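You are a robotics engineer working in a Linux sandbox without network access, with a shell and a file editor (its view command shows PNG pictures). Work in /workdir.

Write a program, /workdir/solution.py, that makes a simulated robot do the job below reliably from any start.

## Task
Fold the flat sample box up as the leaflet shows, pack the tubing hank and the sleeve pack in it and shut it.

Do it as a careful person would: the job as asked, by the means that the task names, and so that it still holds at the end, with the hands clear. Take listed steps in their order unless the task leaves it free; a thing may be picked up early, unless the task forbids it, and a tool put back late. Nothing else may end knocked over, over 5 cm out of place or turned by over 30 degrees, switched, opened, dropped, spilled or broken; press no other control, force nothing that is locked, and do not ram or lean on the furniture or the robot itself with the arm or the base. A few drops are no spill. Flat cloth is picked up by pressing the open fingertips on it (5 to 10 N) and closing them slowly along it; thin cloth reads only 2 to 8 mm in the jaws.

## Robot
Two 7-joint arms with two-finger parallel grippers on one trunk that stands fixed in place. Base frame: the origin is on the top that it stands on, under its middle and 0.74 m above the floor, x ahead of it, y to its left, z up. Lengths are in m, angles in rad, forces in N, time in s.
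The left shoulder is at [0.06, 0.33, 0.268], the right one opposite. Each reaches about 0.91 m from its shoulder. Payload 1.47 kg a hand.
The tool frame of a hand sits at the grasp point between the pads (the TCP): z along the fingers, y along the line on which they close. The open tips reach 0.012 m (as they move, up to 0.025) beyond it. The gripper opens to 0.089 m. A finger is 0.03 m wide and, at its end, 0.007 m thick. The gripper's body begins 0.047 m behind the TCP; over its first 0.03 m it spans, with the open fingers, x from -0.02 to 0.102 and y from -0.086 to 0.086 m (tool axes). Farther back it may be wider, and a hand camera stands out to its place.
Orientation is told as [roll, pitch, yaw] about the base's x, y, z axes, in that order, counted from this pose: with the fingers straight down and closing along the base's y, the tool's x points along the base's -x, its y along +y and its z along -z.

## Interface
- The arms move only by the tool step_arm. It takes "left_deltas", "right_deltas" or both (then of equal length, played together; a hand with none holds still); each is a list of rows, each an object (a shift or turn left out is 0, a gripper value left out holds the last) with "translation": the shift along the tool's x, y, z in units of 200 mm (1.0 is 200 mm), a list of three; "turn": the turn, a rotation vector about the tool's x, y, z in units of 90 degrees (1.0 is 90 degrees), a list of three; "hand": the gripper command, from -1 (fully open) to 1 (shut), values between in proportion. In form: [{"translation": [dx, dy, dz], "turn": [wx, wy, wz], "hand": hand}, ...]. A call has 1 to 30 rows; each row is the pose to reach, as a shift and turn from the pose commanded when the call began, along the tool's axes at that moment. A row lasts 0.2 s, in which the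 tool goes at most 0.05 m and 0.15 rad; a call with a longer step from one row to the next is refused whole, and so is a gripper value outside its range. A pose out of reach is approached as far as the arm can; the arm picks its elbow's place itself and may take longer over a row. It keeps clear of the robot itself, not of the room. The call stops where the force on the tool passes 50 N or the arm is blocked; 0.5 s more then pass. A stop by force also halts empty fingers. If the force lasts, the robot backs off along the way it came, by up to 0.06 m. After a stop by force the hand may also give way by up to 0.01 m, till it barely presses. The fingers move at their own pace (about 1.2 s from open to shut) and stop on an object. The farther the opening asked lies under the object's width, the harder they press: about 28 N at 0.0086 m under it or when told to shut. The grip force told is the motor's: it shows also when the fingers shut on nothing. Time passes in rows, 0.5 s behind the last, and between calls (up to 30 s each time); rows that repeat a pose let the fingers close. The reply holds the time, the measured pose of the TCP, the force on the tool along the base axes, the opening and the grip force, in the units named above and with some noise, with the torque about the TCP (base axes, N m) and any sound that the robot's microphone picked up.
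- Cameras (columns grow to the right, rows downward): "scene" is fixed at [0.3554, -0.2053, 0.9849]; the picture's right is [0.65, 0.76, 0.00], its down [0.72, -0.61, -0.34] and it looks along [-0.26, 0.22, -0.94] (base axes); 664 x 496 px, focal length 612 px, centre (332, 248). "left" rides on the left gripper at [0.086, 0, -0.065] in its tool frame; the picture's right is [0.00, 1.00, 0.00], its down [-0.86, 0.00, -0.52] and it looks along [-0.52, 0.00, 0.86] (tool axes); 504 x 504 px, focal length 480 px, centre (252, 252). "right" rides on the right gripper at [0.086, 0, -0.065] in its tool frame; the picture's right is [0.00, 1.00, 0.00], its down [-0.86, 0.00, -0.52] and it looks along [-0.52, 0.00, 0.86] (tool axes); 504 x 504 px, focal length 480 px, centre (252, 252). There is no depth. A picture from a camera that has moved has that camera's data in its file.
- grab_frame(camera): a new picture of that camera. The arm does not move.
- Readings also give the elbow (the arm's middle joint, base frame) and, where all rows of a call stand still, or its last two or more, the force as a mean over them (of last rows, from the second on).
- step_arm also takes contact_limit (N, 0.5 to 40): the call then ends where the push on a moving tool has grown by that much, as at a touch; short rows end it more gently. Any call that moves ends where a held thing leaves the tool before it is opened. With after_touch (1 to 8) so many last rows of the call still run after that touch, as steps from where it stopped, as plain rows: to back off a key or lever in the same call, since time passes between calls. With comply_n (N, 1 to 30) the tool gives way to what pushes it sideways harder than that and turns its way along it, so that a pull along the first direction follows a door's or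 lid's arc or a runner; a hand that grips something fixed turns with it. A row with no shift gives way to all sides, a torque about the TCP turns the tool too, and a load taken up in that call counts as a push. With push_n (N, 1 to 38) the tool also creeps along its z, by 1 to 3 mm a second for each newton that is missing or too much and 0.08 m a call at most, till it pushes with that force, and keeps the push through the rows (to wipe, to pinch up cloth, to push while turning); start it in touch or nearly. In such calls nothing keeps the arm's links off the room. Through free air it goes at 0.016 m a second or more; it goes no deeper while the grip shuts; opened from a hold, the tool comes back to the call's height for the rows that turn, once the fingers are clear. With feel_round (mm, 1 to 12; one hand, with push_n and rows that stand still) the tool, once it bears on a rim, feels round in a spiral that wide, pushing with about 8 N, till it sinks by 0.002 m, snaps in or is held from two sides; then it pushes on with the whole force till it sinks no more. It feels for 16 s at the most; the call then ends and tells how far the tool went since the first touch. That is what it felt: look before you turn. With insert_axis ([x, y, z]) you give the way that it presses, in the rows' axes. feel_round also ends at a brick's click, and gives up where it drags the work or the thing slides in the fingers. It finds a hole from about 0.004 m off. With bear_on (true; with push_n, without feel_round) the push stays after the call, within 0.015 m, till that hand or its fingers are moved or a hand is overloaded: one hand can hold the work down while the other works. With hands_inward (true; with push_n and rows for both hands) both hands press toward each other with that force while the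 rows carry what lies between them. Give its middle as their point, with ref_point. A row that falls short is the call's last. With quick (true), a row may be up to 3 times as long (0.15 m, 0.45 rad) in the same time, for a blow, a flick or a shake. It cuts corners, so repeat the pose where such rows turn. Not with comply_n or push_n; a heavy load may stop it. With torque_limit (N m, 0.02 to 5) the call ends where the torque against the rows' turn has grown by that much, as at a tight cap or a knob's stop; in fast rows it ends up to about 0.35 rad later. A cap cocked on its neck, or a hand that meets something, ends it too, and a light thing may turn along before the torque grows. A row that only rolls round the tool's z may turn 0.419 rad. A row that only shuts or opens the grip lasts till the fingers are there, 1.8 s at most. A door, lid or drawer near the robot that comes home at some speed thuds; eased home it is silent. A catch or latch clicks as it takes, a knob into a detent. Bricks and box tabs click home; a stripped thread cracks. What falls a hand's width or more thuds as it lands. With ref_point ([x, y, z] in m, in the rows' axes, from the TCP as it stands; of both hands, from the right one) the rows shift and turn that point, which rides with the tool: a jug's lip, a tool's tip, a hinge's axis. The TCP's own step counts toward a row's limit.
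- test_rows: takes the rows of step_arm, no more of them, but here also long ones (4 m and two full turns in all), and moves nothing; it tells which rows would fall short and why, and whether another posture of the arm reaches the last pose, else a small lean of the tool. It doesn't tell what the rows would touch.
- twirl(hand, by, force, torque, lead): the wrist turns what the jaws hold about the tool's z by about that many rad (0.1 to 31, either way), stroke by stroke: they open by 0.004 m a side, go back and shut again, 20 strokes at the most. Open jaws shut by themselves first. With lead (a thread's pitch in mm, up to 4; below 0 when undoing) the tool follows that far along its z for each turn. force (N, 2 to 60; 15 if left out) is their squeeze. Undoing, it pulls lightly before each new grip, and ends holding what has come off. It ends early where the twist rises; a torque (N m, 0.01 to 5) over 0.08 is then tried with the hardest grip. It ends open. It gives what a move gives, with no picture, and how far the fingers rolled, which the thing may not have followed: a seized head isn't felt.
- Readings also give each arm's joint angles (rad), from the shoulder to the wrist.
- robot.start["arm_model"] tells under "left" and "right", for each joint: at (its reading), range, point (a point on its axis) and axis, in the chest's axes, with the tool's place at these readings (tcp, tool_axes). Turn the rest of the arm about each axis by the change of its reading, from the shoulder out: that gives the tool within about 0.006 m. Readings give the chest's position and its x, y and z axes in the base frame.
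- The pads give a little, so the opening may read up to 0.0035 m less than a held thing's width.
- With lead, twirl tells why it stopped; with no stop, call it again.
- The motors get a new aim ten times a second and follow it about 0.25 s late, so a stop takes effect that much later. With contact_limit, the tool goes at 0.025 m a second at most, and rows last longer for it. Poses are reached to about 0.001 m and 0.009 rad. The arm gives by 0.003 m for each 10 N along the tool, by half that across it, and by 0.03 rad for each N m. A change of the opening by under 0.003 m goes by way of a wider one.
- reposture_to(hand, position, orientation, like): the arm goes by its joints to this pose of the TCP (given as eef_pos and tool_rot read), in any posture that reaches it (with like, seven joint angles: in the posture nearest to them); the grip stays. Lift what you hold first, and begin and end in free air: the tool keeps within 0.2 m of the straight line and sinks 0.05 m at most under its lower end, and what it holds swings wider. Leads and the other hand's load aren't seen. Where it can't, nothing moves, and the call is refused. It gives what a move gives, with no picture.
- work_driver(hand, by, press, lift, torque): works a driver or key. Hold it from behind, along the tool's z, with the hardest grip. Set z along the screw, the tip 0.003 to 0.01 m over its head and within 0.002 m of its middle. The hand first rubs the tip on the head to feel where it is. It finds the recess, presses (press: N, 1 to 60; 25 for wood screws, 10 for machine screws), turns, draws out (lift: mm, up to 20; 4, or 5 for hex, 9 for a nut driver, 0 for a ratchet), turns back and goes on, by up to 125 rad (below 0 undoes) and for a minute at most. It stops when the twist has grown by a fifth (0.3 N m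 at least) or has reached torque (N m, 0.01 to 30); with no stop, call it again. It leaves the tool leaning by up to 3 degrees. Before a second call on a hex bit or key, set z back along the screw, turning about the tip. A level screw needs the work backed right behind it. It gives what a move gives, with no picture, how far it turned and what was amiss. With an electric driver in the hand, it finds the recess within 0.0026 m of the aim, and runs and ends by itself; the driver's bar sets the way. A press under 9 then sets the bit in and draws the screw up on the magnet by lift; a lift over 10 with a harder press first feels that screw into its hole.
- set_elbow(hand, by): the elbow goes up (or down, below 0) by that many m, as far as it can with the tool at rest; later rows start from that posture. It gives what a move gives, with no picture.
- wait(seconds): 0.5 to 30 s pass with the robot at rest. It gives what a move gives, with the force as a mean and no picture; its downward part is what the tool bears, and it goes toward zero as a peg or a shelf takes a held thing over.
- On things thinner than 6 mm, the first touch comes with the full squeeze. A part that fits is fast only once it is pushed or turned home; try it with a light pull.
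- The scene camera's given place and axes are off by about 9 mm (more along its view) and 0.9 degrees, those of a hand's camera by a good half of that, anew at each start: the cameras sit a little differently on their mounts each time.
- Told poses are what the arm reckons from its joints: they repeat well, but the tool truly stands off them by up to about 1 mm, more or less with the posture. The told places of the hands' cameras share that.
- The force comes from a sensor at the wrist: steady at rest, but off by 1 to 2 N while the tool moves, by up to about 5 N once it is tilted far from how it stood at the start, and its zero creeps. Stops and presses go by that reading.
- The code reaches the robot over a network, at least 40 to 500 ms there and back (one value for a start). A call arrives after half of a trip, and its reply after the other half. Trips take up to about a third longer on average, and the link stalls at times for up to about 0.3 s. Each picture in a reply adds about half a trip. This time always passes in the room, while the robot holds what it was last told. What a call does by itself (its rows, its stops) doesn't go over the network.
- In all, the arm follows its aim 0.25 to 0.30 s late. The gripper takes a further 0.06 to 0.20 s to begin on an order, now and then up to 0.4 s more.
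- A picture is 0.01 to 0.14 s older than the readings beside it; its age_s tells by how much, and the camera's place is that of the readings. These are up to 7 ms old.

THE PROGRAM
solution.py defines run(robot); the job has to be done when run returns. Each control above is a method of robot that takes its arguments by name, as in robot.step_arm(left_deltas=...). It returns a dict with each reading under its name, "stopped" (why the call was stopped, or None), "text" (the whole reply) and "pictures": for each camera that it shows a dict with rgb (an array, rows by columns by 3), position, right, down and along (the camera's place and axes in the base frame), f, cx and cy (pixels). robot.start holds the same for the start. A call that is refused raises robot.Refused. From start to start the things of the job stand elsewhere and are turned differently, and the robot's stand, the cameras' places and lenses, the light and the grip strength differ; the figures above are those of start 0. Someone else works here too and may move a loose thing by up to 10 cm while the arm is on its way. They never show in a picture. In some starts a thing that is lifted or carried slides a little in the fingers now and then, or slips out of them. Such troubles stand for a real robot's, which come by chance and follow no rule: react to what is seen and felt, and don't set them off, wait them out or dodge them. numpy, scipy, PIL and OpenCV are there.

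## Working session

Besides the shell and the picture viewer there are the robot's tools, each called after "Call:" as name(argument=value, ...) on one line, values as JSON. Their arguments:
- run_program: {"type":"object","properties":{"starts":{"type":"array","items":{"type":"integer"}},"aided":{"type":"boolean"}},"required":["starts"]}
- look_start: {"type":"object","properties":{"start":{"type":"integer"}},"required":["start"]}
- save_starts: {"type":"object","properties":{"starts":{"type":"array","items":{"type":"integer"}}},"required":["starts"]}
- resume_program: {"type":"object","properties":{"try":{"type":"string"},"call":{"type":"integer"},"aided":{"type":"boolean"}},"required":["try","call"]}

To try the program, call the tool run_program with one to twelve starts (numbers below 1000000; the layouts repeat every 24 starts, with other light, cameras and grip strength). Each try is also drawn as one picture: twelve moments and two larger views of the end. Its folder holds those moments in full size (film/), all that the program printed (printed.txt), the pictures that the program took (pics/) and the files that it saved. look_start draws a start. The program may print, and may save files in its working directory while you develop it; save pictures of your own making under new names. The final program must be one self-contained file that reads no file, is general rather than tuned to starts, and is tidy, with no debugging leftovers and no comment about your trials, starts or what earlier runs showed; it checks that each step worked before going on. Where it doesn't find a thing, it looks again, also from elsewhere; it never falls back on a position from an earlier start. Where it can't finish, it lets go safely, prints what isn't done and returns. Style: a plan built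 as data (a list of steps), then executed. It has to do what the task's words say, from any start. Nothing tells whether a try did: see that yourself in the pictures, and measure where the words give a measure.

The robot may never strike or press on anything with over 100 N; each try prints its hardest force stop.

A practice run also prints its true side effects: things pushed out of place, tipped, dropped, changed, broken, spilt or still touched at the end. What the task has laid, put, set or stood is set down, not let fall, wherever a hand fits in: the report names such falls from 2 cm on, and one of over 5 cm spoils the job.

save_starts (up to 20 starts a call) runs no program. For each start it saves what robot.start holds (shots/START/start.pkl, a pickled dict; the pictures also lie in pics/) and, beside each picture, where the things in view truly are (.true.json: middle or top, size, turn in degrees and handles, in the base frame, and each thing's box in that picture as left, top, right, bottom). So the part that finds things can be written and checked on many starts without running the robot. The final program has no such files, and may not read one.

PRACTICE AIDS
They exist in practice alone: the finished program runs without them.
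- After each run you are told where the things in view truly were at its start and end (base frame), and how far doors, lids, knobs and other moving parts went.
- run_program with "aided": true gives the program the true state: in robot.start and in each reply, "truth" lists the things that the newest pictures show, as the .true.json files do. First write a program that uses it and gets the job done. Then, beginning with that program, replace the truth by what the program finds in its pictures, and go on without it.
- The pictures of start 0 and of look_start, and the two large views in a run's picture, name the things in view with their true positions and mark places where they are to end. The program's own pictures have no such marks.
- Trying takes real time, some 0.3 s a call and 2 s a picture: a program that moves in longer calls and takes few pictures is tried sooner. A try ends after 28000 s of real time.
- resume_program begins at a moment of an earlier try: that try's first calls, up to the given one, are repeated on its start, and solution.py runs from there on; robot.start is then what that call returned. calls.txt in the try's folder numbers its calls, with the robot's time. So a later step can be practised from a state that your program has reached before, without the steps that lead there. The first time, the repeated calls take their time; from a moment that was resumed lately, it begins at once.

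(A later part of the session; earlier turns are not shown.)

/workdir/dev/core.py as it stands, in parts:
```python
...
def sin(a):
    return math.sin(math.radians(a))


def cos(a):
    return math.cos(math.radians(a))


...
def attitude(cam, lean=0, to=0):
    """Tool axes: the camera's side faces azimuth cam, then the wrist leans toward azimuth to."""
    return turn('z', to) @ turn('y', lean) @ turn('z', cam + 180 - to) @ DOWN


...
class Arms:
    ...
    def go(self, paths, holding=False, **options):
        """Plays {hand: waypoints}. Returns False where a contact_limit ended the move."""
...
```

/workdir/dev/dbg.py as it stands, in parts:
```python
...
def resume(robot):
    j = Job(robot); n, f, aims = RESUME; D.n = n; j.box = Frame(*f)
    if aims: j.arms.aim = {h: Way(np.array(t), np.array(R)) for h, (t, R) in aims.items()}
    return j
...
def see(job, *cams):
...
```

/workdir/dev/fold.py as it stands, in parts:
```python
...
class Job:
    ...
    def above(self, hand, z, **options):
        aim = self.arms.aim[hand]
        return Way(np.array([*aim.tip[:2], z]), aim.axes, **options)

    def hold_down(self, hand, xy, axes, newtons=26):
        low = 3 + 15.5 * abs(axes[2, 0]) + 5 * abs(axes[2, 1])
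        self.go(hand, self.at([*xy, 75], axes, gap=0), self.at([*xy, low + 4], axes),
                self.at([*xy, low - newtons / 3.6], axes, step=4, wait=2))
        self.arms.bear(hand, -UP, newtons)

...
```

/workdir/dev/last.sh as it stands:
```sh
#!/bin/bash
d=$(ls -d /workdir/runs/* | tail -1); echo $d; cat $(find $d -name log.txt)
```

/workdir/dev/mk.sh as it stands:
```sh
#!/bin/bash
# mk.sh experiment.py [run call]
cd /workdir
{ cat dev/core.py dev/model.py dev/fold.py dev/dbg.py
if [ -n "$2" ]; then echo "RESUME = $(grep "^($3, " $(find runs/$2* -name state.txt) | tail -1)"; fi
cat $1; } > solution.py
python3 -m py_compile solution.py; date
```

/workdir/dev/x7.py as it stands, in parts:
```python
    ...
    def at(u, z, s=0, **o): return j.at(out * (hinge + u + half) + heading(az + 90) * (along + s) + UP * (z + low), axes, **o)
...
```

Call:
resume_program(try="runs/029_start3", call=42, aided=true)

```text
start 3: the program ran to its end; ended at 162 s after 23 calls; force stops 0; side effects: flat box is still touched; picture: runs/034_start3/film.png
truly, at the start (base frame, m): flat sample box middle [0.197, -0.048, 0.002], turned 94.0 degrees; tubing hank middle [0.203, -0.279, 0.009], turned -18.0 degrees; flat sample box inside top [0.195, -0.048, 0.003], turned 94.0 degrees; sleeve pack middle [0.032, 0.187, 0.013], turned 43.0 degrees; flat sample box right front ear middle [0.276, 0.058, 0.002], turned to -0.0 degrees (shut 90.0, open 0.0); flat sample box inner wall middle [0.326, -0.04, 0.002], turned to 0.0 degrees (shut 90.0, open 0.0); flat sample box wall top middle [0.304, -0.041, 0.002], turned to -0.0 degrees (shut 90.0, open 0.0); flat sample box front wall middle [0.281, -0.043, 0.002], turned to -0.0 degrees (shut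 90.0, open 0.0); flat sample box right side middle [0.191, 0.053, 0.002], turned to 0.0 degrees (shut 90.0, open 0.0); flat sample box left front ear middle [0.288, -0.144, 0.002], turned to -0.0 degrees (shut 90.0, open 0.0); flat sample box right back ear middle [0.108, 0.047, 0.002], turned to 0.0 degrees (shut 90.0, open 0.0); flat sample box left side middle [0.203, -0.149, 0.002], turned to 0.0 degrees (shut 90.0, open 0.0); flat sample box back wall middle [0.113, -0.053, 0.002], turned to -0.0 degrees (shut 90.0, open 0.0); flat sample box left back ear middle [0.121, -0.154, 0.002], turned to 0.0 degrees (shut 90.0, open 0.0)
truly, at the end (base frame, m): flat sample box middle [0.225, -0.004, 0.001], turned 90.0 degrees; tubing hank middle [0.203, -0.279, 0.009], turned -18.0 degrees; flat sample box inside top [0.223, -0.004, 0.003], turned 90.0 degrees; sleeve pack middle [0.032, 0.187, 0.013], turned 43.0 degrees; flat sample box inner wall middle [0.327, -0.003, 0.049], turned to 43.9 degrees (shut 90.0, open 0.0); flat sample box back wall middle [0.141, -0.005, 0.001], turned to 0.2 degrees (shut 90.0, open 0.0); flat sample box left side middle [0.225, -0.093, 0.02], turned to 67.2 degrees (shut 90.0, open 0.0); flat sample box wall top middle [0.322, -0.003, 0.028], turned to 1.5 degrees (shut 90.0, open 0.0); flat sample box right back ear middle [0.156, 0.065, 0.027], turned to 71.2 degrees (shut 90.0, open 0.0); flat sample box front wall middle [0.304, -0.003, 0.014], turned to 38.3 degrees (shut 90.0, open 0.0); flat sample box left front ear middle [0.295, -0.072, 0.028], turned to 69.0 degrees (shut 90.0, open 0.0); flat sample box right side middle [0.224, 0.085, 0.02], turned to 67.3 degrees (shut 90.0, open 0.0); flat sample box right front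 ear middle [0.293, 0.064, 0.028], turned to 71.3 degrees (shut 90.0, open 0.0); flat sample box lid middle [0.062, -0.005, 0.002], turned to 0.0 degrees (shut 90.0, open 0.0); flat sample box right lid wing middle [0.059, 0.086, 0.002], turned to 0.0 degrees (shut 90.0, open 0.0); flat sample box lid flap middle [-0.012, -0.006, 0.002], turned to -0.0 degrees (shut 90.0, open 0.0)
truly, parts that move: flat sample box right front ear turns from 90 (shut) to 0 (open) degrees: -0 at the start, -0 to 84.1 on the way, 71.3 at the end; flat sample box inner wall turns from 90 (shut) to 0 (open) degrees: 0 at the start, 0 to 82.1 on the way, 43.9 at the end; flat sample box wall top turns from 90 (shut) to 0 (open) degrees: -0 at the start, -0 to 10.4 on the way, 1.5 at the end; flat sample box front wall turns from 90 (shut) to 0 (open) degrees: -0 at the start, -0.2 to 77.9 on the way, 38.3 at the end; flat sample box right side turns from 90 (shut) to 0 (open) degrees: 0 at the start, 0 to 71.8 on the way, 67.3 at the end; flat sample box left front ear turns from 90 (shut) to 0 (open) degrees: -0 at the start, -0 to 84 on the way, 69 at the end; flat sample box right back ear turns from 90 (shut) to 0 (open) degrees: 0 at the start, 0 to 71.3 on the way, 71.2 at the end; flat sample box left side turns from 90 (shut) to 0 (open) degrees: 0 at the start, 0 to 71.7 on the way, 67.2 at the end
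```

```bash
cd /workdir; sh dev/last.sh
```

```text
/workdir/runs/034_start3
#43 SEE BW=0 FW=0 IW=0 LBE=69 LFE=69 LID=0 LS=69 LW=0 RBE=71 RFE=71 RS=72 WT=0 box=([1.0, 0.0, 2.0], 0, 0)
#44 114s | l [59.6 -190.5 80.1] e[-0.4 -0.5 0.1] F[0.9 -0.6 -0.3] g0.0
#45 120s | r [35.9 -93. 5. ] e[0.9 -0.5 5. ] F[-2.4 4.1 14.9] g0.0
#46 121s | r [35.9 -93. 4.6] e[0.9 -0.5 7.8] F[-4.5 6. 23. ] g0.0
#47 124s | l [32. -164.4 4.7] e[0. -9.4 3.1] F[-0.6 -12.7 -0.1] g0.0
#48 126s | l [32.5 -163.8 5. ] e[0.5 -10.6 3.8] F[-0.3 -13.8 -0.2] g0.0
#49 129s | l [32.5 -153.5 30. ] e[0.5 -10.9 4.8] F[1.6 -12.9 5.8] g0.0
#50 SEE BW=0 FW=0 IW=31 LBE=69 LFE=68 LID=0 LS=71 RBE=71 RFE=71 RS=72 RW=0 WT=10 box=([1.0, 1.0, 2.0], 1, 0)
#51 134s | l [57.3 -133.8 33.2] e[0.3 -7.7 2.4] F[0.8 -11.4 0.2] g0.0
#52 SEE BW=0 FW=0 IW=67 LBE=69 LFE=69 LID=0 LS=71 RBE=71 RFE=71 RS=72 RW=0 WT=9 box=([-0.0, 1.0, 2.0], 1, 0)
#53 136s | l [56.6 -167.3 78.7] e[-0.4 -0.3 -0.1] F[0.4 -0.4 -0.4] g0.0
#54 SEE BW=0 FW=0 IW=33 LBE=69 LFE=68 LID=0 LS=72 RBE=71 RFE=71 RS=72 RW=0 WT=0 box=([-0.0, 1.0, 2.0], 1, 0)
#55 137s | r [35.1 -96.9 12.8] e[0.1 0.1 -1.2] F[0.2 0.2 -0.1] g0.0
#56 139s | r [35.5 -96.9 79.2] e[0.5 0.1 -0.8] F[0.4 0.2 0. ] g0.0
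#57 144s | r [-11.3 19. 8.5] e[0.7 -1. 5.8] F[-2.4 2.6 27.6] g0.0
#58 148s | l [-9.5 -127.1 1. ] e[-1.5 -5.8 3.2] F[-0.8 -8.2 2. ] g0.0
#59 150s | l [-9.3 -126.7 1.1] e[-1.3 -8.6 4.1] F[-0.3 -12.5 2.3] g0.0
#60 153s | l [-9.3 -110.8 34.2] e[-1.3 -7.1 5.1] F[1.8 -10.3 6.3] g0.0
#61 SEE BW=0 FW=47 IW=49 LBE=69 LFE=70 LID=0 LS=70 LW=0 RBE=71 RFE=71 RS=72 WT=5 box=([0.0, 0.0, 1.0], 1, 0)
#62 160s | l [-9.4 -89.9 31.6] e[-1.4 -0.8 1.6] F[-0.1 -3.4 1.5] g0.0
#63 SEE BW=0 FW=78 IW=44 LBE=69 LFE=84 LID=0 LS=67 LW=0 RBE=71 RFE=84 RS=67 WT=3 box=([0.0, 0.0, 1.0], 1, 0)
#64 162s | l [-8.4 -132.2 74.8] e[-0.4 1.1 -0.2] F[-0.1 0.1 -0.7] g0.0
#65 SEE BW=0 FW=38 IW=44 LBE=69 LFE=69 LID=0 LS=67 LW=0 RBE=71 RFE=71 RS=67 WT=2 box=([0.0, 0.0, 1.0], 1, 0)
```

```bash
cd /workdir; cat > dev/x6.py <<'E'
def straddle(j, y, z, lean, gap, x=0, cam=0, **o):
    e = np.array([0, cos(lean), sin(lean)])
    return j.at(np.array([x, y, z]) + gap / 2 * e, attitude(cam, lean, -90), gap=gap, **o)
def run(robot):
    j = resume(robot); a = j.arms; A = attitude
    j.go('right', j.above('right', 30))
    j.hold_down('right', (-18, 32), A(180, 30, 150), 15)
    S = lambda *p, gap=33, **o: straddle(j, *p, gap, **o)
    j.go('left', S(-160, 70, 0), S(-155, 40, 55), S(-130, 23, 55), S(-95, 23, 55, step=8), S(-67, 25, 55, step=4, wait=2)); see(j, 'left')
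    j.go('left', S(-66.5, 23, 42, step=2, wait=2)); see(j, 'left')
    j.go('left', S(-66, 20, 30, step=2, wait=2)); see(j, 'left')
    j.go('left', S(-65.5, 17, 20, step=1), S(-65, 15, 10, step=1, wait=2)); see(j, 'left')
    j.go('left', S(-65, 10, 0, step=1, wait=2)); see(j, 'left')
    j.go('right', j.at([-22, 34, 20], A(180, 30, 150)), j.at([-70, 20, 80], A(180, 30, 180)))
    j.go('left', j.at([0, -60.5, 10], A(0), gap=0, step=3, wait=4)); see(j, 'left', 'right')
E
sh dev/mk.sh dev/x6.py 034 65
```

```text
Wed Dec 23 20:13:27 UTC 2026
```

Call:
resume_program(try="runs/034_start3", call=65, aided=true)

```text
start 3: the program crashed; ended at 190 s after 15 calls; force stops 0; side effects: flat box front is still touched; flat box inner is still touched; picture: runs/035_start3/film.png
truly, at the start (base frame, m): flat sample box middle [0.197, -0.048, 0.002], turned 94.0 degrees; tubing hank middle [0.203, -0.279, 0.009], turned -18.0 degrees; flat sample box inside top [0.195, -0.048, 0.003], turned 94.0 degrees; sleeve pack middle [0.032, 0.187, 0.013], turned 43.0 degrees; flat sample box right front ear middle [0.276, 0.058, 0.002], turned to -0.0 degrees (shut 90.0, open 0.0); flat sample box inner wall middle [0.326, -0.04, 0.002], turned to 0.0 degrees (shut 90.0, open 0.0); flat sample box wall top middle [0.304, -0.041, 0.002], turned to -0.0 degrees (shut 90.0, open 0.0); flat sample box front wall middle [0.281, -0.043, 0.002], turned to -0.0 degrees (shut 90.0, open 0.0); flat sample box right side middle [0.191, 0.053, 0.002], turned to 0.0 degrees (shut 90.0, open 0.0); flat sample box left front ear middle [0.288, -0.144, 0.002], turned to -0.0 degrees (shut 90.0, open 0.0); flat sample box right back ear middle [0.108, 0.047,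 0.002], turned to 0.0 degrees (shut 90.0, open 0.0); flat sample box left side middle [0.203, -0.149, 0.002], turned to 0.0 degrees (shut 90.0, open 0.0); flat sample box back wall middle [0.113, -0.053, 0.002], turned to -0.0 degrees (shut 90.0, open 0.0); flat sample box left back ear middle [0.121, -0.154, 0.002], turned to 0.0 degrees (shut 90.0, open 0.0)
truly, at the end (base frame, m): flat sample box middle [0.222, -0.004, 0.002], turned 90.0 degrees; tubing hank middle [0.203, -0.279, 0.009], turned -18.0 degrees; flat sample box inside top [0.221, -0.004, 0.003], turned 90.0 degrees; sleeve pack middle [0.032, 0.187, 0.013], turned 43.0 degrees; flat sample box wall top middle [0.281, -0.004, 0.044], turned to 6.2 degrees (shut 90.0, open 0.0); flat sample box front wall middle [0.284, -0.004, 0.021], turned to 96.5 degrees (shut 90.0, open 0.0); flat sample box inner wall middle [0.262, -0.004, 0.051], turned to 64.6 degrees (shut 90.0, open 0.0); flat sample box left front ear middle [0.275, -0.071, 0.028], turned to 109.0 degrees (shut 90.0, open 0.0); flat sample box left back ear middle [0.153, -0.073, 0.027], turned to 68.7 degrees (shut 90.0, open 0.0); flat sample box left side middle [0.222, -0.093, 0.02], turned to 68.0 degrees (shut 90.0, open 0.0); flat sample box right front ear middle [0.275, 0.064, 0.028], turned to 109.0 degrees (shut 90.0, open 0.0); flat sample box right side middle [0.222, 0.085, 0.02], turned to 68.0 degrees (shut 90.0, open 0.0); flat sample box back wall middle [0.138, -0.004, 0.002], turned to 0.0 degrees (shut 90.0, open 0.0); flat sample box right back ear middle [0.154, 0.065, 0.027], turned to 71.2 degrees (shut 90.0, open 0.0); flat sample box left lid wing middle [0.058, -0.095, 0.002], turned to 0.0 degrees (shut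 90.0, open 0.0); flat sample box lid middle [0.06, -0.004, 0.002], turned to 0.0 degrees (shut 90.0, open 0.0)
truly, parts that move: flat sample box right front ear turns from 90 (shut) to 0 (open) degrees: -0 at the start, -0 to 115.3 on the way, 109 at the end; flat sample box inner wall turns from 90 (shut) to 0 (open) degrees: 0 at the start, 0 to 82.1 on the way, 64.6 at the end; flat sample box wall top turns from 90 (shut) to 0 (open) degrees: -0 at the start, -0 to 11.8 on the way, 6.2 at the end; flat sample box front wall turns from 90 (shut) to 0 (open) degrees: -0 at the start, -0.2 to 98.8 on the way, 96.5 at the end; flat sample box right side turns from 90 (shut) to 0 (open) degrees: 0 at the start, 0 to 71.8 on the way, 68 at the end; flat sample box left front ear turns from 90 (shut) to 0 (open) degrees: -0 at the start, -0 to 115.3 on the way, 109 at the end; flat sample box right back ear turns from 90 (shut) to 0 (open) degrees: 0 at the start, 0 to 71.3 on the way, 71.2 at the end; flat sample box left side turns from 90 (shut) to 0 (open) degrees: 0 at the start, 0 to 71.7 on the way, 68 at the end
Traceback (most recent call last):
  File "solution.py", line 364, in run
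    j.go('right', j.at([-22, 34, 20], A(180, 30, 150)), j.at([-70, 20, 80], A(180, 30, 180)))
    ~~~~^^^^^^^^^^^^^^^^^^^^^^^^^^^^^^^^^^^^^^^^^^^^^^^^^^^^^^^^^^^^^^^^^^^^^^^^^^^^^^^^^^^^^
  File "solution.py", line 254, in go
    return self.arms.go({hand: list(ways)}, **options)
           ~~~~~~~~~~~~^^^^^^^^^^^^^^^^^^^^^^^^^^^^^^^
  File "solution.py", line 155, in go
    raise Failed('a move fell short: ' + stopped)
<run_path>.Failed: a move fell short: out of reach
```

```bash
cd /workdir; sh dev/last.sh
```

```text
/workdir/runs/035_start3
#66 163s | r [-11.9 19.5 29. ] e[0.1 -0.5 -1. ] F[0.1 -0.1 -0.2] g0.0
#67 166s | r [-17.9 31.6 9.2] e[0.1 -0.4 2.4] F[-1.7 2.5 12.3] g0.0
#68 168s | r [-17.8 31.6 9.1] e[0.2 -0.4 3. ] F[-2.6 3. 16.8] g0.0
#69 174s | l [-1.1 -61.5 39.1] e[-1.1 -0.4 0.9] F[-2.4 -0.6 4.2] g33.3
#70 176s | l [-0.6 -58.4 39. ] e[-0.6 -0.8 0.5] F[-2.4 -0.5 3.8] g33.3
#71 SEE BW=0 FW=94 IW=58 LBE=69 LFE=101 LID=0 LS=67 RBE=71 RFE=102 RS=67 RW=0 WT=6 box=([0.0, 0.0, 1.0], 1, 0)
#72 178s | l [-0.5 -57.6 38.9] e[-0.5 -3.4 4.9] F[1.9 -2.8 13.4] g34.5
#73 SEE BW=0 FW=98 IW=59 LBE=69 LFE=110 LID=0 LS=68 LW=0 RBE=71 RFE=110 RS=68 WT=8 box=([0.0, 0.0, 1.0], 1, 0)
#74 181s | l [-0.6 -58.4 39.2] e[-0.6 -6.7 11. ] F[4.2 -4.7 27.1] g35.5
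#75 SEE BW=0 FW=99 IW=62 LBE=69 LFE=115 LID=0 LS=70 RBE=71 RFE=115 RS=70 RW=0 WT=12 box=([0.0, 0.0, 1.0], 1, 0)
#76 185s | l [-2. -52.4 22.2] e[-2. -3.6 4.4] F[-0.8 -4. 7.9] g38.0
#77 SEE BW=0 FLAP=0 FW=93 IW=58 LFE=97 LID=0 LS=69 RBE=71 RFE=98 RS=69 RW=0 WT=4 box=([0.0, 0.0, 1.0], 1, 0)
#78 188s | l [-2. -52.5 14.6] e[-2. -4. 4.6] F[-0.5 -6. 7.3] g38.0
#79 SEE BW=0 FLAP=0 FW=97 IW=63 LFE=110 LID=0 LS=68 RBE=71 RFE=109 RS=68 RW=0 WT=7 box=([0.0, 0.0, 1.0], 1, 0)
#80 190s | r [-51.4 24.6 57.2] e[18.6 4.6 -22.8] F[0.1 0.2 0.4] g0.0 right hand out of reach, approached as far as the arm can: row 3 (row 3: the arm would meet the robot's body; short by 0.03 m and 0.105 rad)
```

```bash
cd /workdir; for r in 012 013 014 015 016 017 018 019; do echo == $r; ls runs/${r}*/ | tr '\n' ' '; echo; grep -h -i -E "side|RS" runs/${r}*/log.txt runs/${r}*/printed.txt 2>/dev/null | cut -c1-170 | head -12; done
```

```text
== 012
calls.txt film film.png log.txt pics printed.txt solution.py 
#5 SEE {'box': ([2.0, -0.0, 2.0], 93.0, 0), 'LS': 0, 'RS': 0, 'LBE': 0, 'LFE': 0, 'RBE': 0, 'BW': 0, 'FW': 0, 'RFE': 0, 'WT': 0, 'IW': 0, 'LW': 0, 'RW': 0}
#7 SEE {'box': ([2.0, -0.0, 2.0], 93.0, 0), 'LS': 0, 'RS': 0, 'LBE': 0, 'LFE': 0, 'RBE': 0, 'BW': 0, 'FW': 0, 'RFE': 0, 'WT': 0, 'IW': 0, 'LW': 0, 'RW': 0}
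#9 SEE {'box': ([2.0, -0.0, 2.0], 93.0, 0), 'LS': 0, 'RS': 0, 'LBE': 0, 'LFE': 0, 'RBE': 0, 'BW': 0, 'FW': 0, 'RFE': 0, 'WT': 0, 'IW': 0, 'LW': 0, 'RW': 0}
#11 SEE {'box': ([2.0, -0.0, 2.0], 93.0, 0), 'LS': 0, 'RS': 0, 'LBE': 0, 'RBE': 0, 'LFE': 0, 'BW': 0, 'FW': 0, 'RFE': 0, 'WT': 0, 'IW': 0, 'RW': 0, 'LW': 0}
#13 SEE {'box': ([2.0, -0.0, 2.0], 93.0, 0), 'LS': 0, 'RS': 0, 'LBE': 0, 'RBE': 0, 'LFE': 0, 'BW': 0, 'FW': 0, 'RFE': 0, 'WT': 0, 'IW': 0, 'RW': 0, 'LID': 0}
#15 SEE {'box': ([2.0, -0.0, 2.0], 93.0, 0), 'LS': 0, 'RS': 0, 'LBE': 0, 'RBE': 0, 'BW': 0, 'FW': 0, 'RFE': 0, 'LFE': 0, 'WT': 0, 'IW': 0, 'RW': 0, 'LID': 0}
== 013
calls.txt film film.png log.txt pics printed.txt solution.py 
#6 SEE {'box': ([0.0, 0.0, 2.0], 92.0, 0), 'LS': 3, 'RS': 0, 'LBE': 0, 'LFE': 0, 'RBE': 0, 'BW': 0, 'RFE': 0, 'FW': 0, 'WT': 0, 'IW': 0, 'RW': 0, 'LW': 0}
#8 SEE {'box': ([0.0, 0.0, 2.0], 92.0, 0), 'LS': 5, 'RS': 0, 'LBE': 0, 'LFE': 0, 'RBE': 0, 'BW': 0, 'RFE': 0, 'FW': 0, 'WT': 0, 'IW': 0, 'RW': 0, 'LW': 0}
#10 SEE {'box': ([0.0, 0.0, 2.0], 92.0, 0), 'LS': 6, 'RS': 0, 'LBE': 0, 'LFE': 0, 'RBE': 0, 'BW': 0, 'RFE': 0, 'FW': 0, 'WT': 0, 'IW': 0, 'RW': 0, 'LW': 0}
#12 SEE {'box': ([0.0, 0.0, 3.0], 92.0, 1), 'LS': 9, 'RS': 1, 'LBE': 0, 'LFE': 0, 'RBE': 0, 'BW': 0, 'RFE': 0, 'FW': 0, 'WT': 0, 'IW': 0, 'RW': 0, 'LW': 0}
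#14 SEE {'box': ([0.0, 0.0, 4.0], 92.0, 2), 'LS': 15, 'RS': 2, 'LBE': 0, 'LFE': 0, 'RBE': 0, 'BW': 1, 'RFE': 0, 'FW': 0, 'WT': 0, 'IW': 0, 'RW': 0, 'LID': 0}
#16 SEE {'box': ([0.0, 0.0, 2.0], 92.0, 0), 'LS': 3, 'RS': 2, 'RBE': 0, 'LBE': 0, 'LFE': 0, 'BW': 0, 'RFE': 0, 'FW': 0, 'WT': 0, 'IW': 0, 'RW': 0, 'LID': 0}
== 014
calls.txt film film.png log.txt pics printed.txt solution.py 
#6 SEE {'box': ([0.0, 0.0, 2.0], 92.0, 0), 'LS': 0, 'BW': 0, 'FW': 0, 'RS': 0, 'LBE': 0, 'LFE': 0, 'WT': 0, 'RBE': 0, 'RFE': 0, 'IW': 0, 'LID': 0, 'LW': 0}
#8 SEE {'box': ([0.0, 0.0, 2.0], 92.0, 0), 'LS': 0, 'BW': 0, 'FW': 0, 'LBE': 0, 'RS': 0, 'LFE': 0, 'WT': 0, 'RBE': 0, 'RFE': 0, 'IW': 0, 'LID': 0, 'LW': 0}
#10 SEE {'box': ([0.0, 0.0, 2.0], 92.0, 0), 'LS': 0, 'BW': 0, 'FW': 0, 'RS': 0, 'LBE': 0, 'LFE': 0, 'WT': 0, 'RBE': 0, 'RFE': 0, 'IW': 0, 'LID': 0, 'LW': 0}
#12 SEE {'box': ([0.0, 0.0, 2.0], 92.0, 0), 'LS': 0, 'BW': 0, 'FW': 0, 'LBE': 0, 'RS': 0, 'LFE': 0, 'WT': 0, 'RBE': 0, 'RFE': 0, 'IW': 0, 'LID': 0, 'LW': 0}
#14 SEE {'box': ([-1.0, 0.0, 2.0], 92.0, 0), 'LS': 0, 'BW': 0, 'FW': 0, 'RS': 0, 'LBE': 0, 'LFE': 0, 'WT': 0, 'RBE': 0, 'RFE': 0, 'IW': 0, 'LID': 0, 'LW': 0}
#16 SEE {'box': ([-1.0, 0.0, 2.0], 92.0, 0), 'LS': 0, 'BW': 0, 'FW': 0, 'RS': 0, 'LBE': 0, 'LFE': 0, 'WT': 0, 'RBE': 0, 'RFE': 0, 'IW': 0, 'LID': 0, 'LW': 0}
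#18 SEE {'box': ([-1.0, 0.0, 2.0], 92.0, 0), 'LS': 0, 'BW': 0, 'FW': 0, 'RS': 0, 'LBE': 0, 'LFE': 0, 'WT': 0, 'RBE': 0, 'RFE': 0, 'IW': 0, 'LID': 0, 'LW': 0}
#20 SEE {'box': ([-1.0, 0.0, 2.0], 92.0, 0), 'LS': 0, 'BW': 0, 'FW': 0, 'RS': 0, 'LBE': 0, 'LFE': 0, 'WT': 0, 'RBE': 0, 'RFE': 0, 'IW': 0, 'LID': 0, 'LW': 0}
#22 SEE {'box': ([-1.0, 0.0, 2.0], 92.0, 0), 'LS': 0, 'BW': 0, 'FW': 0, 'RS': 0, 'LBE': 0, 'LFE': 0, 'WT': 0, 'RBE': 0, 'RFE': 0, 'IW': 0, 'LID': 0, 'LW': 0}
#24 SEE {'box': ([-1.0, 0.0, 2.0], 92.0, 0), 'LS': 0, 'BW': 0, 'FW': 0, 'RS': 0, 'LBE': 0, 'LFE': 0, 'WT': 0, 'RBE': 0, 'RFE': 0, 'IW': 0, 'LID': 0, 'LW': 0}
#26 SEE {'box': ([-1.0, 0.0, 2.0], 92.0, 0), 'LS': 0, 'BW': 0, 'FW': 0, 'RS': 0, 'LBE': 0, 'LFE': 0, 'WT': 0, 'RBE': 0, 'RFE': 0, 'IW': 0, 'LID': 0, 'LW': 0}
#28 SEE {'box': ([-1.0, 0.0, 2.0], 92.0, 0), 'LS': 0, 'BW': 0, 'FW': 0, 'RS': 0, 'LBE': 0, 'LFE': 0, 'WT': 0, 'RBE': 0, 'RFE': 0, 'IW': 0, 'LID': 0, 'LW': 0}
== 015
calls.txt film film.png log.txt pics printed.txt solution.py 
#3 SEE {'box': ([0.0, 0.0, 2.0], 92.0, 0), 'LS': 0, 'BW': 0, 'FW': 0, 'LBE': 0, 'RS': 0, 'LFE': 0, 'WT': 0, 'RBE': 0, 'RFE': 0, 'IW': 0, 'LID': 0, 'LW': 0}
#5 SEE {'box': ([0.0, 0.0, 2.0], 92.0, 0), 'LS': 1, 'BW': 0, 'FW': 0, 'LBE': 0, 'RS': 0, 'LFE': 0, 'WT': 0, 'RBE': 0, 'RFE': 0, 'IW': 0, 'LID': 0, 'LW': 0}
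#7 SEE {'box': ([0.0, 0.0, 2.0], 92.0, 0), 'LS': 3, 'BW': 0, 'FW': 0, 'LBE': 0, 'RS': 0, 'LFE': 0, 'WT': 0, 'RBE': 0, 'RFE': 0, 'IW': 0, 'LID': 0, 'LW': 0}
#9 SEE {'box': ([0.0, 0.0, 2.0], 92.0, 0), 'LS': 5, 'BW': 0, 'FW': 0, 'LBE': 0, 'RS': 0, 'LFE': 0, 'WT': 0, 'RBE': 0, 'RFE': 0, 'IW': 0, 'LID': 0, 'LW': 0}
#11 SEE {'box': ([0.0, 0.0, 2.0], 92.0, 0), 'LS': 6, 'BW': 0, 'FW': 0, 'LBE': 0, 'RS': 0, 'LFE': 0, 'WT': 0, 'RBE': 0, 'RFE': 0, 'IW': 0, 'LID': 0, 'LW': 0}
#13 SEE {'box': ([0.0, 0.0, 2.0], 92.0, 0), 'LS': 7, 'BW': 0, 'FW': 0, 'LBE': 0, 'RS': 0, 'LFE': 0, 'WT': 0, 'RBE': 0, 'RFE': 0, 'IW': 0, 'LID': 0, 'LW': 0}
#15 SEE {'box': ([0.0, 0.0, 2.0], 92.0, 0), 'LS': 8, 'BW': 0, 'FW': 0, 'LBE': 0, 'RS': 0, 'LFE': 0, 'WT': 0, 'RBE': 0, 'RFE': 0, 'IW': 0, 'LID': 0, 'LW': 0}
#17 SEE {'box': ([0.0, 0.0, 2.0], 92.0, 0), 'LS': 0, 'BW': 0, 'FW': 0, 'LBE': 0, 'RS': 0, 'LFE': 0, 'WT': 0, 'RBE': 0, 'RFE': 0, 'IW': 0, 'LID': 0, 'LW': 0}
== 016
calls.txt film film.png log.txt pics printed.txt solution.py 
#3 SEE {'box': ([0.0, 0.0, 2.0], 92.0, 0), 'LS': 5, 'BW': 0, 'FW': 0, 'LBE': 0, 'RS': 0, 'LFE': 0, 'WT': 0, 'RBE': 0, 'RFE': 0, 'IW': 0, 'LID': 0, 'LW': 0}
#5 SEE {'box': ([0.0, 0.0, 2.0], 92.0, 0), 'LS': 13, 'BW': 0, 'FW': 0, 'LBE': 0, 'RS': 0, 'LFE': 0, 'WT': 0, 'RBE': 0, 'RFE': 0, 'IW': 0, 'LID': 0, 'LW': 0}
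#7 SEE {'box': ([0.0, 0.0, 2.0], 92.0, 0), 'LS': 20, 'BW': 0, 'FW': 0, 'LBE': 0, 'RS': 0, 'LFE': 0, 'WT': 0, 'RBE': 0, 'RFE': 0, 'IW': 0, 'LID': 0, 'LW': 0}
#9 SEE {'box': ([0.0, 0.0, 2.0], 92.0, 0), 'LS': 29, 'BW': 0, 'FW': 0, 'LBE': 0, 'RS': 0, 'LFE': 0, 'WT': 0, 'RBE': 0, 'RFE': 0, 'IW': 0, 'LID': 0, 'LW': 0}
#11 SEE {'box': ([0.0, 0.0, 2.0], 92.0, 0), 'LS': 10, 'BW': 0, 'FW': 0, 'RS': 0, 'LBE': 0, 'LFE': 0, 'WT': 0, 'RBE': 0, 'RFE': 0, 'IW': 0, 'LID': 0, 'LW': 0}
== 017
calls.txt film film.png log.txt pics printed.txt solution.py 
#3 SEE {'box': ([0.0, 0.0, 2.0], 92.0, 0), 'LS': 36, 'BW': 0, 'FW': 0, 'LBE': 0, 'RS': 0, 'LFE': 0, 'WT': 0, 'RBE': 0, 'RFE': 0, 'IW': 0, 'LID': 0, 'LW': 0}
#5 SEE {'box': ([0.0, 0.0, 1.0], 92.0, 0), 'LS': 30, 'BW': 0, 'FW': 0, 'LBE': 0, 'RS': 0, 'LFE': 0, 'WT': 0, 'RBE': 0, 'RFE': 0, 'IW': 0, 'LID': 0, 'LW': 0}
#7 SEE {'box': ([0.0, 0.0, 2.0], 92.0, 0), 'LS': 15, 'BW': 0, 'FW': 0, 'LBE': 0, 'RS': 0, 'LFE': 0, 'WT': 0, 'RBE': 0, 'RFE': 0, 'IW': 0, 'LID': 0, 'LW': 0}
#9 SEE {'box': ([0.0, 0.0, 2.0], 92.0, 0), 'LS': 15, 'BW': 0, 'FW': 0, 'LBE': 0, 'LFE': 0, 'RS': 0, 'WT': 0, 'RBE': 0, 'RFE': 0, 'IW': 0, 'LID': 0, 'LW': 0}
#11 SEE {'box': ([0.0, 0.0, 2.0], 92.0, 0), 'LS': 15, 'BW': 0, 'FW': 0, 'LBE': 0, 'RS': 0, 'LFE': 0, 'WT': 0, 'RBE': 0, 'RFE': 0, 'IW': 0, 'LID': 0, 'LW': 0}
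#13 SEE {'box': ([0.0, 0.0, 2.0], 92.0, 0), 'LS': 15, 'BW': 0, 'LBE': 0, 'FW': 0, 'LFE': 0, 'RS': 0, 'WT': 0, 'RBE': 0, 'RFE': 0, 'IW': 0, 'LID': 0, 'LW': 0}
#15 SEE {'box': ([0.0, 0.0, 2.0], 92.0, 0), 'LS': 15, 'BW': 0, 'FW': 0, 'LBE': 0, 'RS': 0, 'LFE': 0, 'WT': 0, 'RBE': 0, 'RFE': 0, 'IW': 0, 'LID': 0, 'LW': 0}
#17 SEE {'box': ([0.0, 0.0, 2.0], 92.0, 0), 'LS': 15, 'BW': 0, 'FW': 0, 'LBE': 0, 'RS': 0, 'LFE': 0, 'WT': 0, 'RBE': 0, 'RFE': 0, 'IW': 0, 'LID': 0, 'LW': 0}
#19 SEE {'box': ([0.0, 0.0, 2.0], 92.0, 0), 'LS': 15, 'BW': 0, 'FW': 0, 'RS': 0, 'LBE': 0, 'LFE': 0, 'WT': 0, 'RBE': 0, 'RFE': 0, 'IW': 0, 'LID': 0, 'LW': 0}
#21 SEE {'box': ([-1.0, 0.0, 2.0], 92.0, 0), 'LS': 15, 'BW': 0, 'FW': 0, 'LBE': 0, 'RS': 0, 'LFE': 0, 'WT': 0, 'RBE': 0, 'RFE': 0, 'IW': 0, 'LID': 0, 'LW': 0}
#23 SEE {'box': ([-1.0, 0.0, 2.0], 92.0, 0), 'LS': 15, 'BW': 0, 'FW': 0, 'RS': 0, 'LBE': 0, 'LFE': 0, 'WT': 0, 'RBE': 0, 'RFE': 0, 'IW': 0, 'LID': 0, 'LW': 0}
#25 SEE {'box': ([-1.0, 0.0, 2.0], 92.0, 0), 'LS': 15, 'BW': 0, 'FW': 0, 'LBE': 0, 'RS': 0, 'LFE': 0, 'WT': 0, 'RBE': 0, 'RFE': 0, 'IW': 0, 'LID': 0, 'LW': 0}
== 018
calls.txt film film.png log.txt pics printed.txt solution.py 
#4 SEE {'box': ([0.0, 0.0, 2.0], 92.0, 0), 'LS': 58, 'BW': 0, 'FW': 0, 'LBE': 0, 'RS': 0, 'LFE': 0, 'WT': 0, 'RBE': 0, 'RFE': 0, 'IW': 0, 'LID': 0, 'LW': 0}
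#6 SEE {'box': ([0.0, 0.0, 2.0], 92.0, 0), 'LS': 27, 'BW': 0, 'FW': 0, 'RS': 0, 'LBE': 0, 'LFE': 0, 'WT': 0, 'RBE': 0, 'RFE': 0, 'IW': 0, 'LID': 0, 'LW': 0}
#10 SEE {'box': ([0.0, 0.0, 2.0], 92.0, 0), 'LS': 90, 'BW': 0, 'LBE': 0, 'FW': 0, 'LFE': 0, 'RS': 0, 'WT': 0, 'RBE': 0, 'RFE': 0, 'IW': 0, 'LID': 0, 'LW': 0}
#12 SEE {'box': ([0.0, 0.0, 2.0], 92.0, 0), 'LS': 46, 'BW': 0, 'FW': 0, 'RS': 0, 'LBE': 0, 'LFE': 0, 'WT': 0, 'RBE': 0, 'RFE': 0, 'IW': 0, 'LID': 0, 'LW': 0}
#16 SEE {'box': ([0.0, 0.0, 2.0], 92.0, 0), 'LS': 105, 'BW': 0, 'LBE': 0, 'FW': 0, 'LFE': 0, 'RS': 0, 'WT': 0, 'RBE': 0, 'RFE': 0, 'IW': 0, 'LID': 0, 'LW': 0}
#18 SEE {'box': ([0.0, 0.0, 2.0], 92.0, 0), 'LS': 56, 'BW': 0, 'FW': 0, 'LBE': 0, 'RS': 0, 'LFE': 0, 'WT': 0, 'RBE': 0, 'RFE': 0, 'IW': 0, 'LID': 0, 'LW': 0}
#22 SEE {'box': ([0.0, 0.0, 2.0], 92.0, 0), 'LS': 121, 'BW': 0, 'LBE': 0, 'FW': 0, 'LFE': 0, 'RS': 0, 'WT': 0, 'RBE': 0, 'RFE': 0, 'IW': 0, 'LID': 0, 'LW': 0}
#24 SEE {'box': ([-1.0, 0.0, 2.0], 92.0, 0), 'LS': 65, 'BW': 0, 'FW': 0, 'RS': 0, 'LBE': 0, 'LFE': 0, 'WT': 0, 'RBE': 0, 'RFE': 0, 'IW': 0, 'LID': 0, 'LW': 0}
#28 SEE {'box': ([-1.0, 0.0, 2.0], 92.0, 0), 'LS': 135, 'BW': 0, 'LBE': -1, 'FW': 0, 'LFE': -1, 'RS': 0, 'WT': 0, 'RBE': 0, 'RFE': 0, 'IW': 0, 'LID': 0, 'LW': 0}
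#30 SEE {'box': ([-1.0, 0.0, 2.0], 92.0, 0), 'LS': 75, 'BW': 0, 'FW': 0, 'LBE': -1, 'RS': 0, 'LFE': -1, 'WT': 0, 'RBE': 0, 'RFE': 0, 'IW': 0, 'LID': 0, 'LW': 0}
#32 SEE {'box': ([-1.0, 0.0, 2.0], 92.0, 0), 'LS': 75, 'BW': 0, 'FW': 0, 'LBE': -1, 'RS': 0, 'LFE': -1, 'WT': 0, 'RBE': 0, 'RFE': 0, 'IW': 0, 'LID': 0, 'LW': 0}
== 019
calls.txt film film.png log.txt pics printed.txt solution.py 
#3 SEE {'box': ([0.0, 0.0, 1.0], 92.0, 0), 'LS': 134, 'RS': 0, 'LBE': -1, 'LFE': -1, 'RBE': 0, 'FW': 0, 'BW': 0, 'RFE': 0, 'WT': 0, 'IW': 0, 'LW': 0, 'RW': 0}
#5 SEE {'box': ([0.0, 0.0, 1.0], 92.0, 0), 'LS': 77, 'RS': 0, 'LBE': -1, 'LFE': -1, 'RBE': 0, 'FW': 0, 'BW': 0, 'RFE': 0, 'WT': 0, 'IW': 0, 'LW': 0, 'RW': 0}
#7 SEE {'box': ([0.0, 0.0, 1.0], 92.0, 0), 'LS': 134, 'RS': 0, 'LBE': -1, 'LFE': -1, 'RBE': 0, 'FW': 0, 'BW': 0, 'RFE': 0, 'WT': 0, 'IW': 0, 'LW': 0, 'RW': 0}
#9 SEE {'box': ([0.0, 0.0, 1.0], 92.0, 0), 'LS': 80, 'RS': 0, 'LBE': -1, 'LFE': -1, 'RBE': 0, 'FW': 0, 'BW': 0, 'RFE': 0, 'WT': 0, 'IW': 0, 'LW': 0, 'RW': 0}
#11 SEE {'box': ([0.0, 0.0, 1.0], 92.0, 0), 'LS': 144, 'RS': 0, 'LBE': -22, 'LFE': -22, 'RBE': 0, 'FW': 0, 'BW': 0, 'RFE': 0, 'WT': 0, 'IW': 0, 'LW': 0, 'RW': 0}
#13 SEE {'box': ([0.0, 0.0, 1.0], 92.0, 0), 'LS': 83, 'RS': 0, 'LBE': -8, 'LFE': -8, 'RBE': 0, 'FW': 0, 'BW': 0, 'RFE': 0, 'WT': 0, 'IW': 0, 'RW': 0, 'LW': 0}
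#15 SEE {'box': ([0.0, 0.0, 1.0], 92.0, 0), 'LS': 159, 'RS': 0, 'LBE': -71, 'LFE': -71, 'RBE': 0, 'FW': 0, 'BW': 0, 'RFE': 0, 'WT': 0, 'IW': 0, 'LW': 0, 'RW': 0}
#17 SEE {'box': ([0.0, 0.0, 1.0], 92.0, 0), 'LS': 89, 'RS': 0, 'LBE': -35, 'LFE': -35, 'RBE': 0, 'FW': 0, 'BW': 0, 'RFE': 0, 'WT': 0, 'IW': 0, 'LW': 0, 'RW': 0}
#19 SEE {'box': ([-0.0, -1.0, 1.0], 92.0, 0), 'LS': 162, 'RS': 0, 'LBE': -79, 'LFE': -79, 'RBE': 0, 'FW': 0, 'BW': 0, 'RFE': 0, 'WT': 0, 'IW': 0, 'LW': 0, 'RW': 0}
#21 SEE {'box': ([-0.0, -1.0, 1.0], 92.0, 0), 'LS': 94, 'RS': 0, 'LBE': -41, 'LFE': -41, 'RBE': 0, 'FW': 0, 'BW': 0, 'RFE': 0, 'WT': 0, 'IW': 0, 'LW': 0, 'RW': 0}
#23 SEE {'box': ([-0.0, -1.0, 1.0], 92.0, 0), 'LS': 162, 'RS': 0, 'LBE': -79, 'LFE': -79, 'RBE': 0, 'FW': 0, 'BW': 0, 'RFE': 0, 'WT': 0, 'IW': 0, 'LW': 0, 'RW': 0}
#25 SEE {'box': ([1.0, -1.0, 1.0], 93.0, 0), 'LS': 97, 'RS': 0, 'LBE': -45, 'LFE': -45, 'RBE': 1, 'FW': 0, 'BW': 0, 'RFE': 0, 'WT': 0, 'IW': 0, 'LW': 0, 'RW': 0}
```

```bash
cd /workdir; grep -v SEE runs/019*/log.txt | cut -c1-150 | head -14; tail -12 runs/019*/solution.py
```

```text
#1  l tip [41.  -0.7  8.3] err [ 1.  -0.7  3.3] 0.009 F [10.2 -0.2 38.1] gap 0.0
#2  r tip [-76.7   0.5  23.6] err [ 0.2  0.5 -0.2] 0.005 F [-2.9 -0.5  1.1] gap 0.0
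#4  r tip [-110.8    0.6   27.7] err [ 0.2  0.6 -0.4] 0.003 F [ 0.   0.1 -0.1] gap 0.0
#6  r tip [-76.8   0.4  23.7] err [ 0.1  0.4 -0.1] 0.005 F [-2.6  0.   1. ] gap 0.0
#8  r tip [-111.1    0.4   28.2] err [-0.1  0.4  0.1] 0.003 F [-0.1  0.1 -0.2] gap 0.0
#10  r tip [-73.6   0.3  19.7] err [-1.9  0.3  1.9] 0.008 F [-10.7   1.9  11.9] gap 0.0
#12  r tip [-108.7    0.1   29.2] err [0.  0.1 0. ] 0.004 F [ 0.1 -0.1  0. ] gap 0.0
#14  r tip [-70.1   0.1  13.9] err [-1.7  0.1  3.2] 0.008 F [-16.5   5.4  24.8] gap 0.0
#16  r tip [-110.7    0.1   27.5] err [ 0.4  0.1 -0.6] 0.004 F [-0.2  0.2  0. ] gap 0.0
#18  r tip [-68.8  -0.2  11.5] err [-1.7 -0.2  7.5] 0.007 F [-20.6   9.1  36. ] gap 0.0
#20  r tip [-109.1    0.6   28.6] err [ 0.5  0.6 -0.2] 0.003 F [-0.1  0.1  0. ] gap 0.0
#22  r tip [-68.9   0.1  11.4] err [-1.8  0.1  7.4] 0.009 F [-21.1   9.6  36.8] gap 0.0
#24  r tip [-109.1    0.    28.5] err [ 0.5  0.  -0.3] 0.003 F [0.2 0.3 0.1] gap 0.0
        return out
def corner(th, r):
    t = rad(th); return [-81.5 - r * math.cos(t) - 1.5 * math.sin(t) - 15.5, 0, 1.5 + r * math.sin(t) - 1.5 * math.cos(t)]
def run(robot):
    b = Bot(robot); b.frame([0.238,-0.026],92); P = b.P
    Ro = ori(180); Lo = ori(0, 0, 25)
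    b.move(left=[P([0, 0, 20], Lo), P([40, 0, 20], Lo), P([40, 0, 10], Lo), P([40, 0, 5], Lo)], v=5, hold=2)
    for th, w in ((135, 0), (135, 25), (150, 0), (165, 0), (178, 0), (178, 20)):
        b.move(right=[P(corner(a, 30), Ro) for a in list(range(75, th, 10)) + [th]], v=6, hold=2); b.see('right')
        if w: robot.wait(seconds=w)
        b.move(right=[P(corner(a, 30), Ro) for a in range(th, 60, -10)], v=6, hold=2); b.see('right')
    b.see('scene')
```

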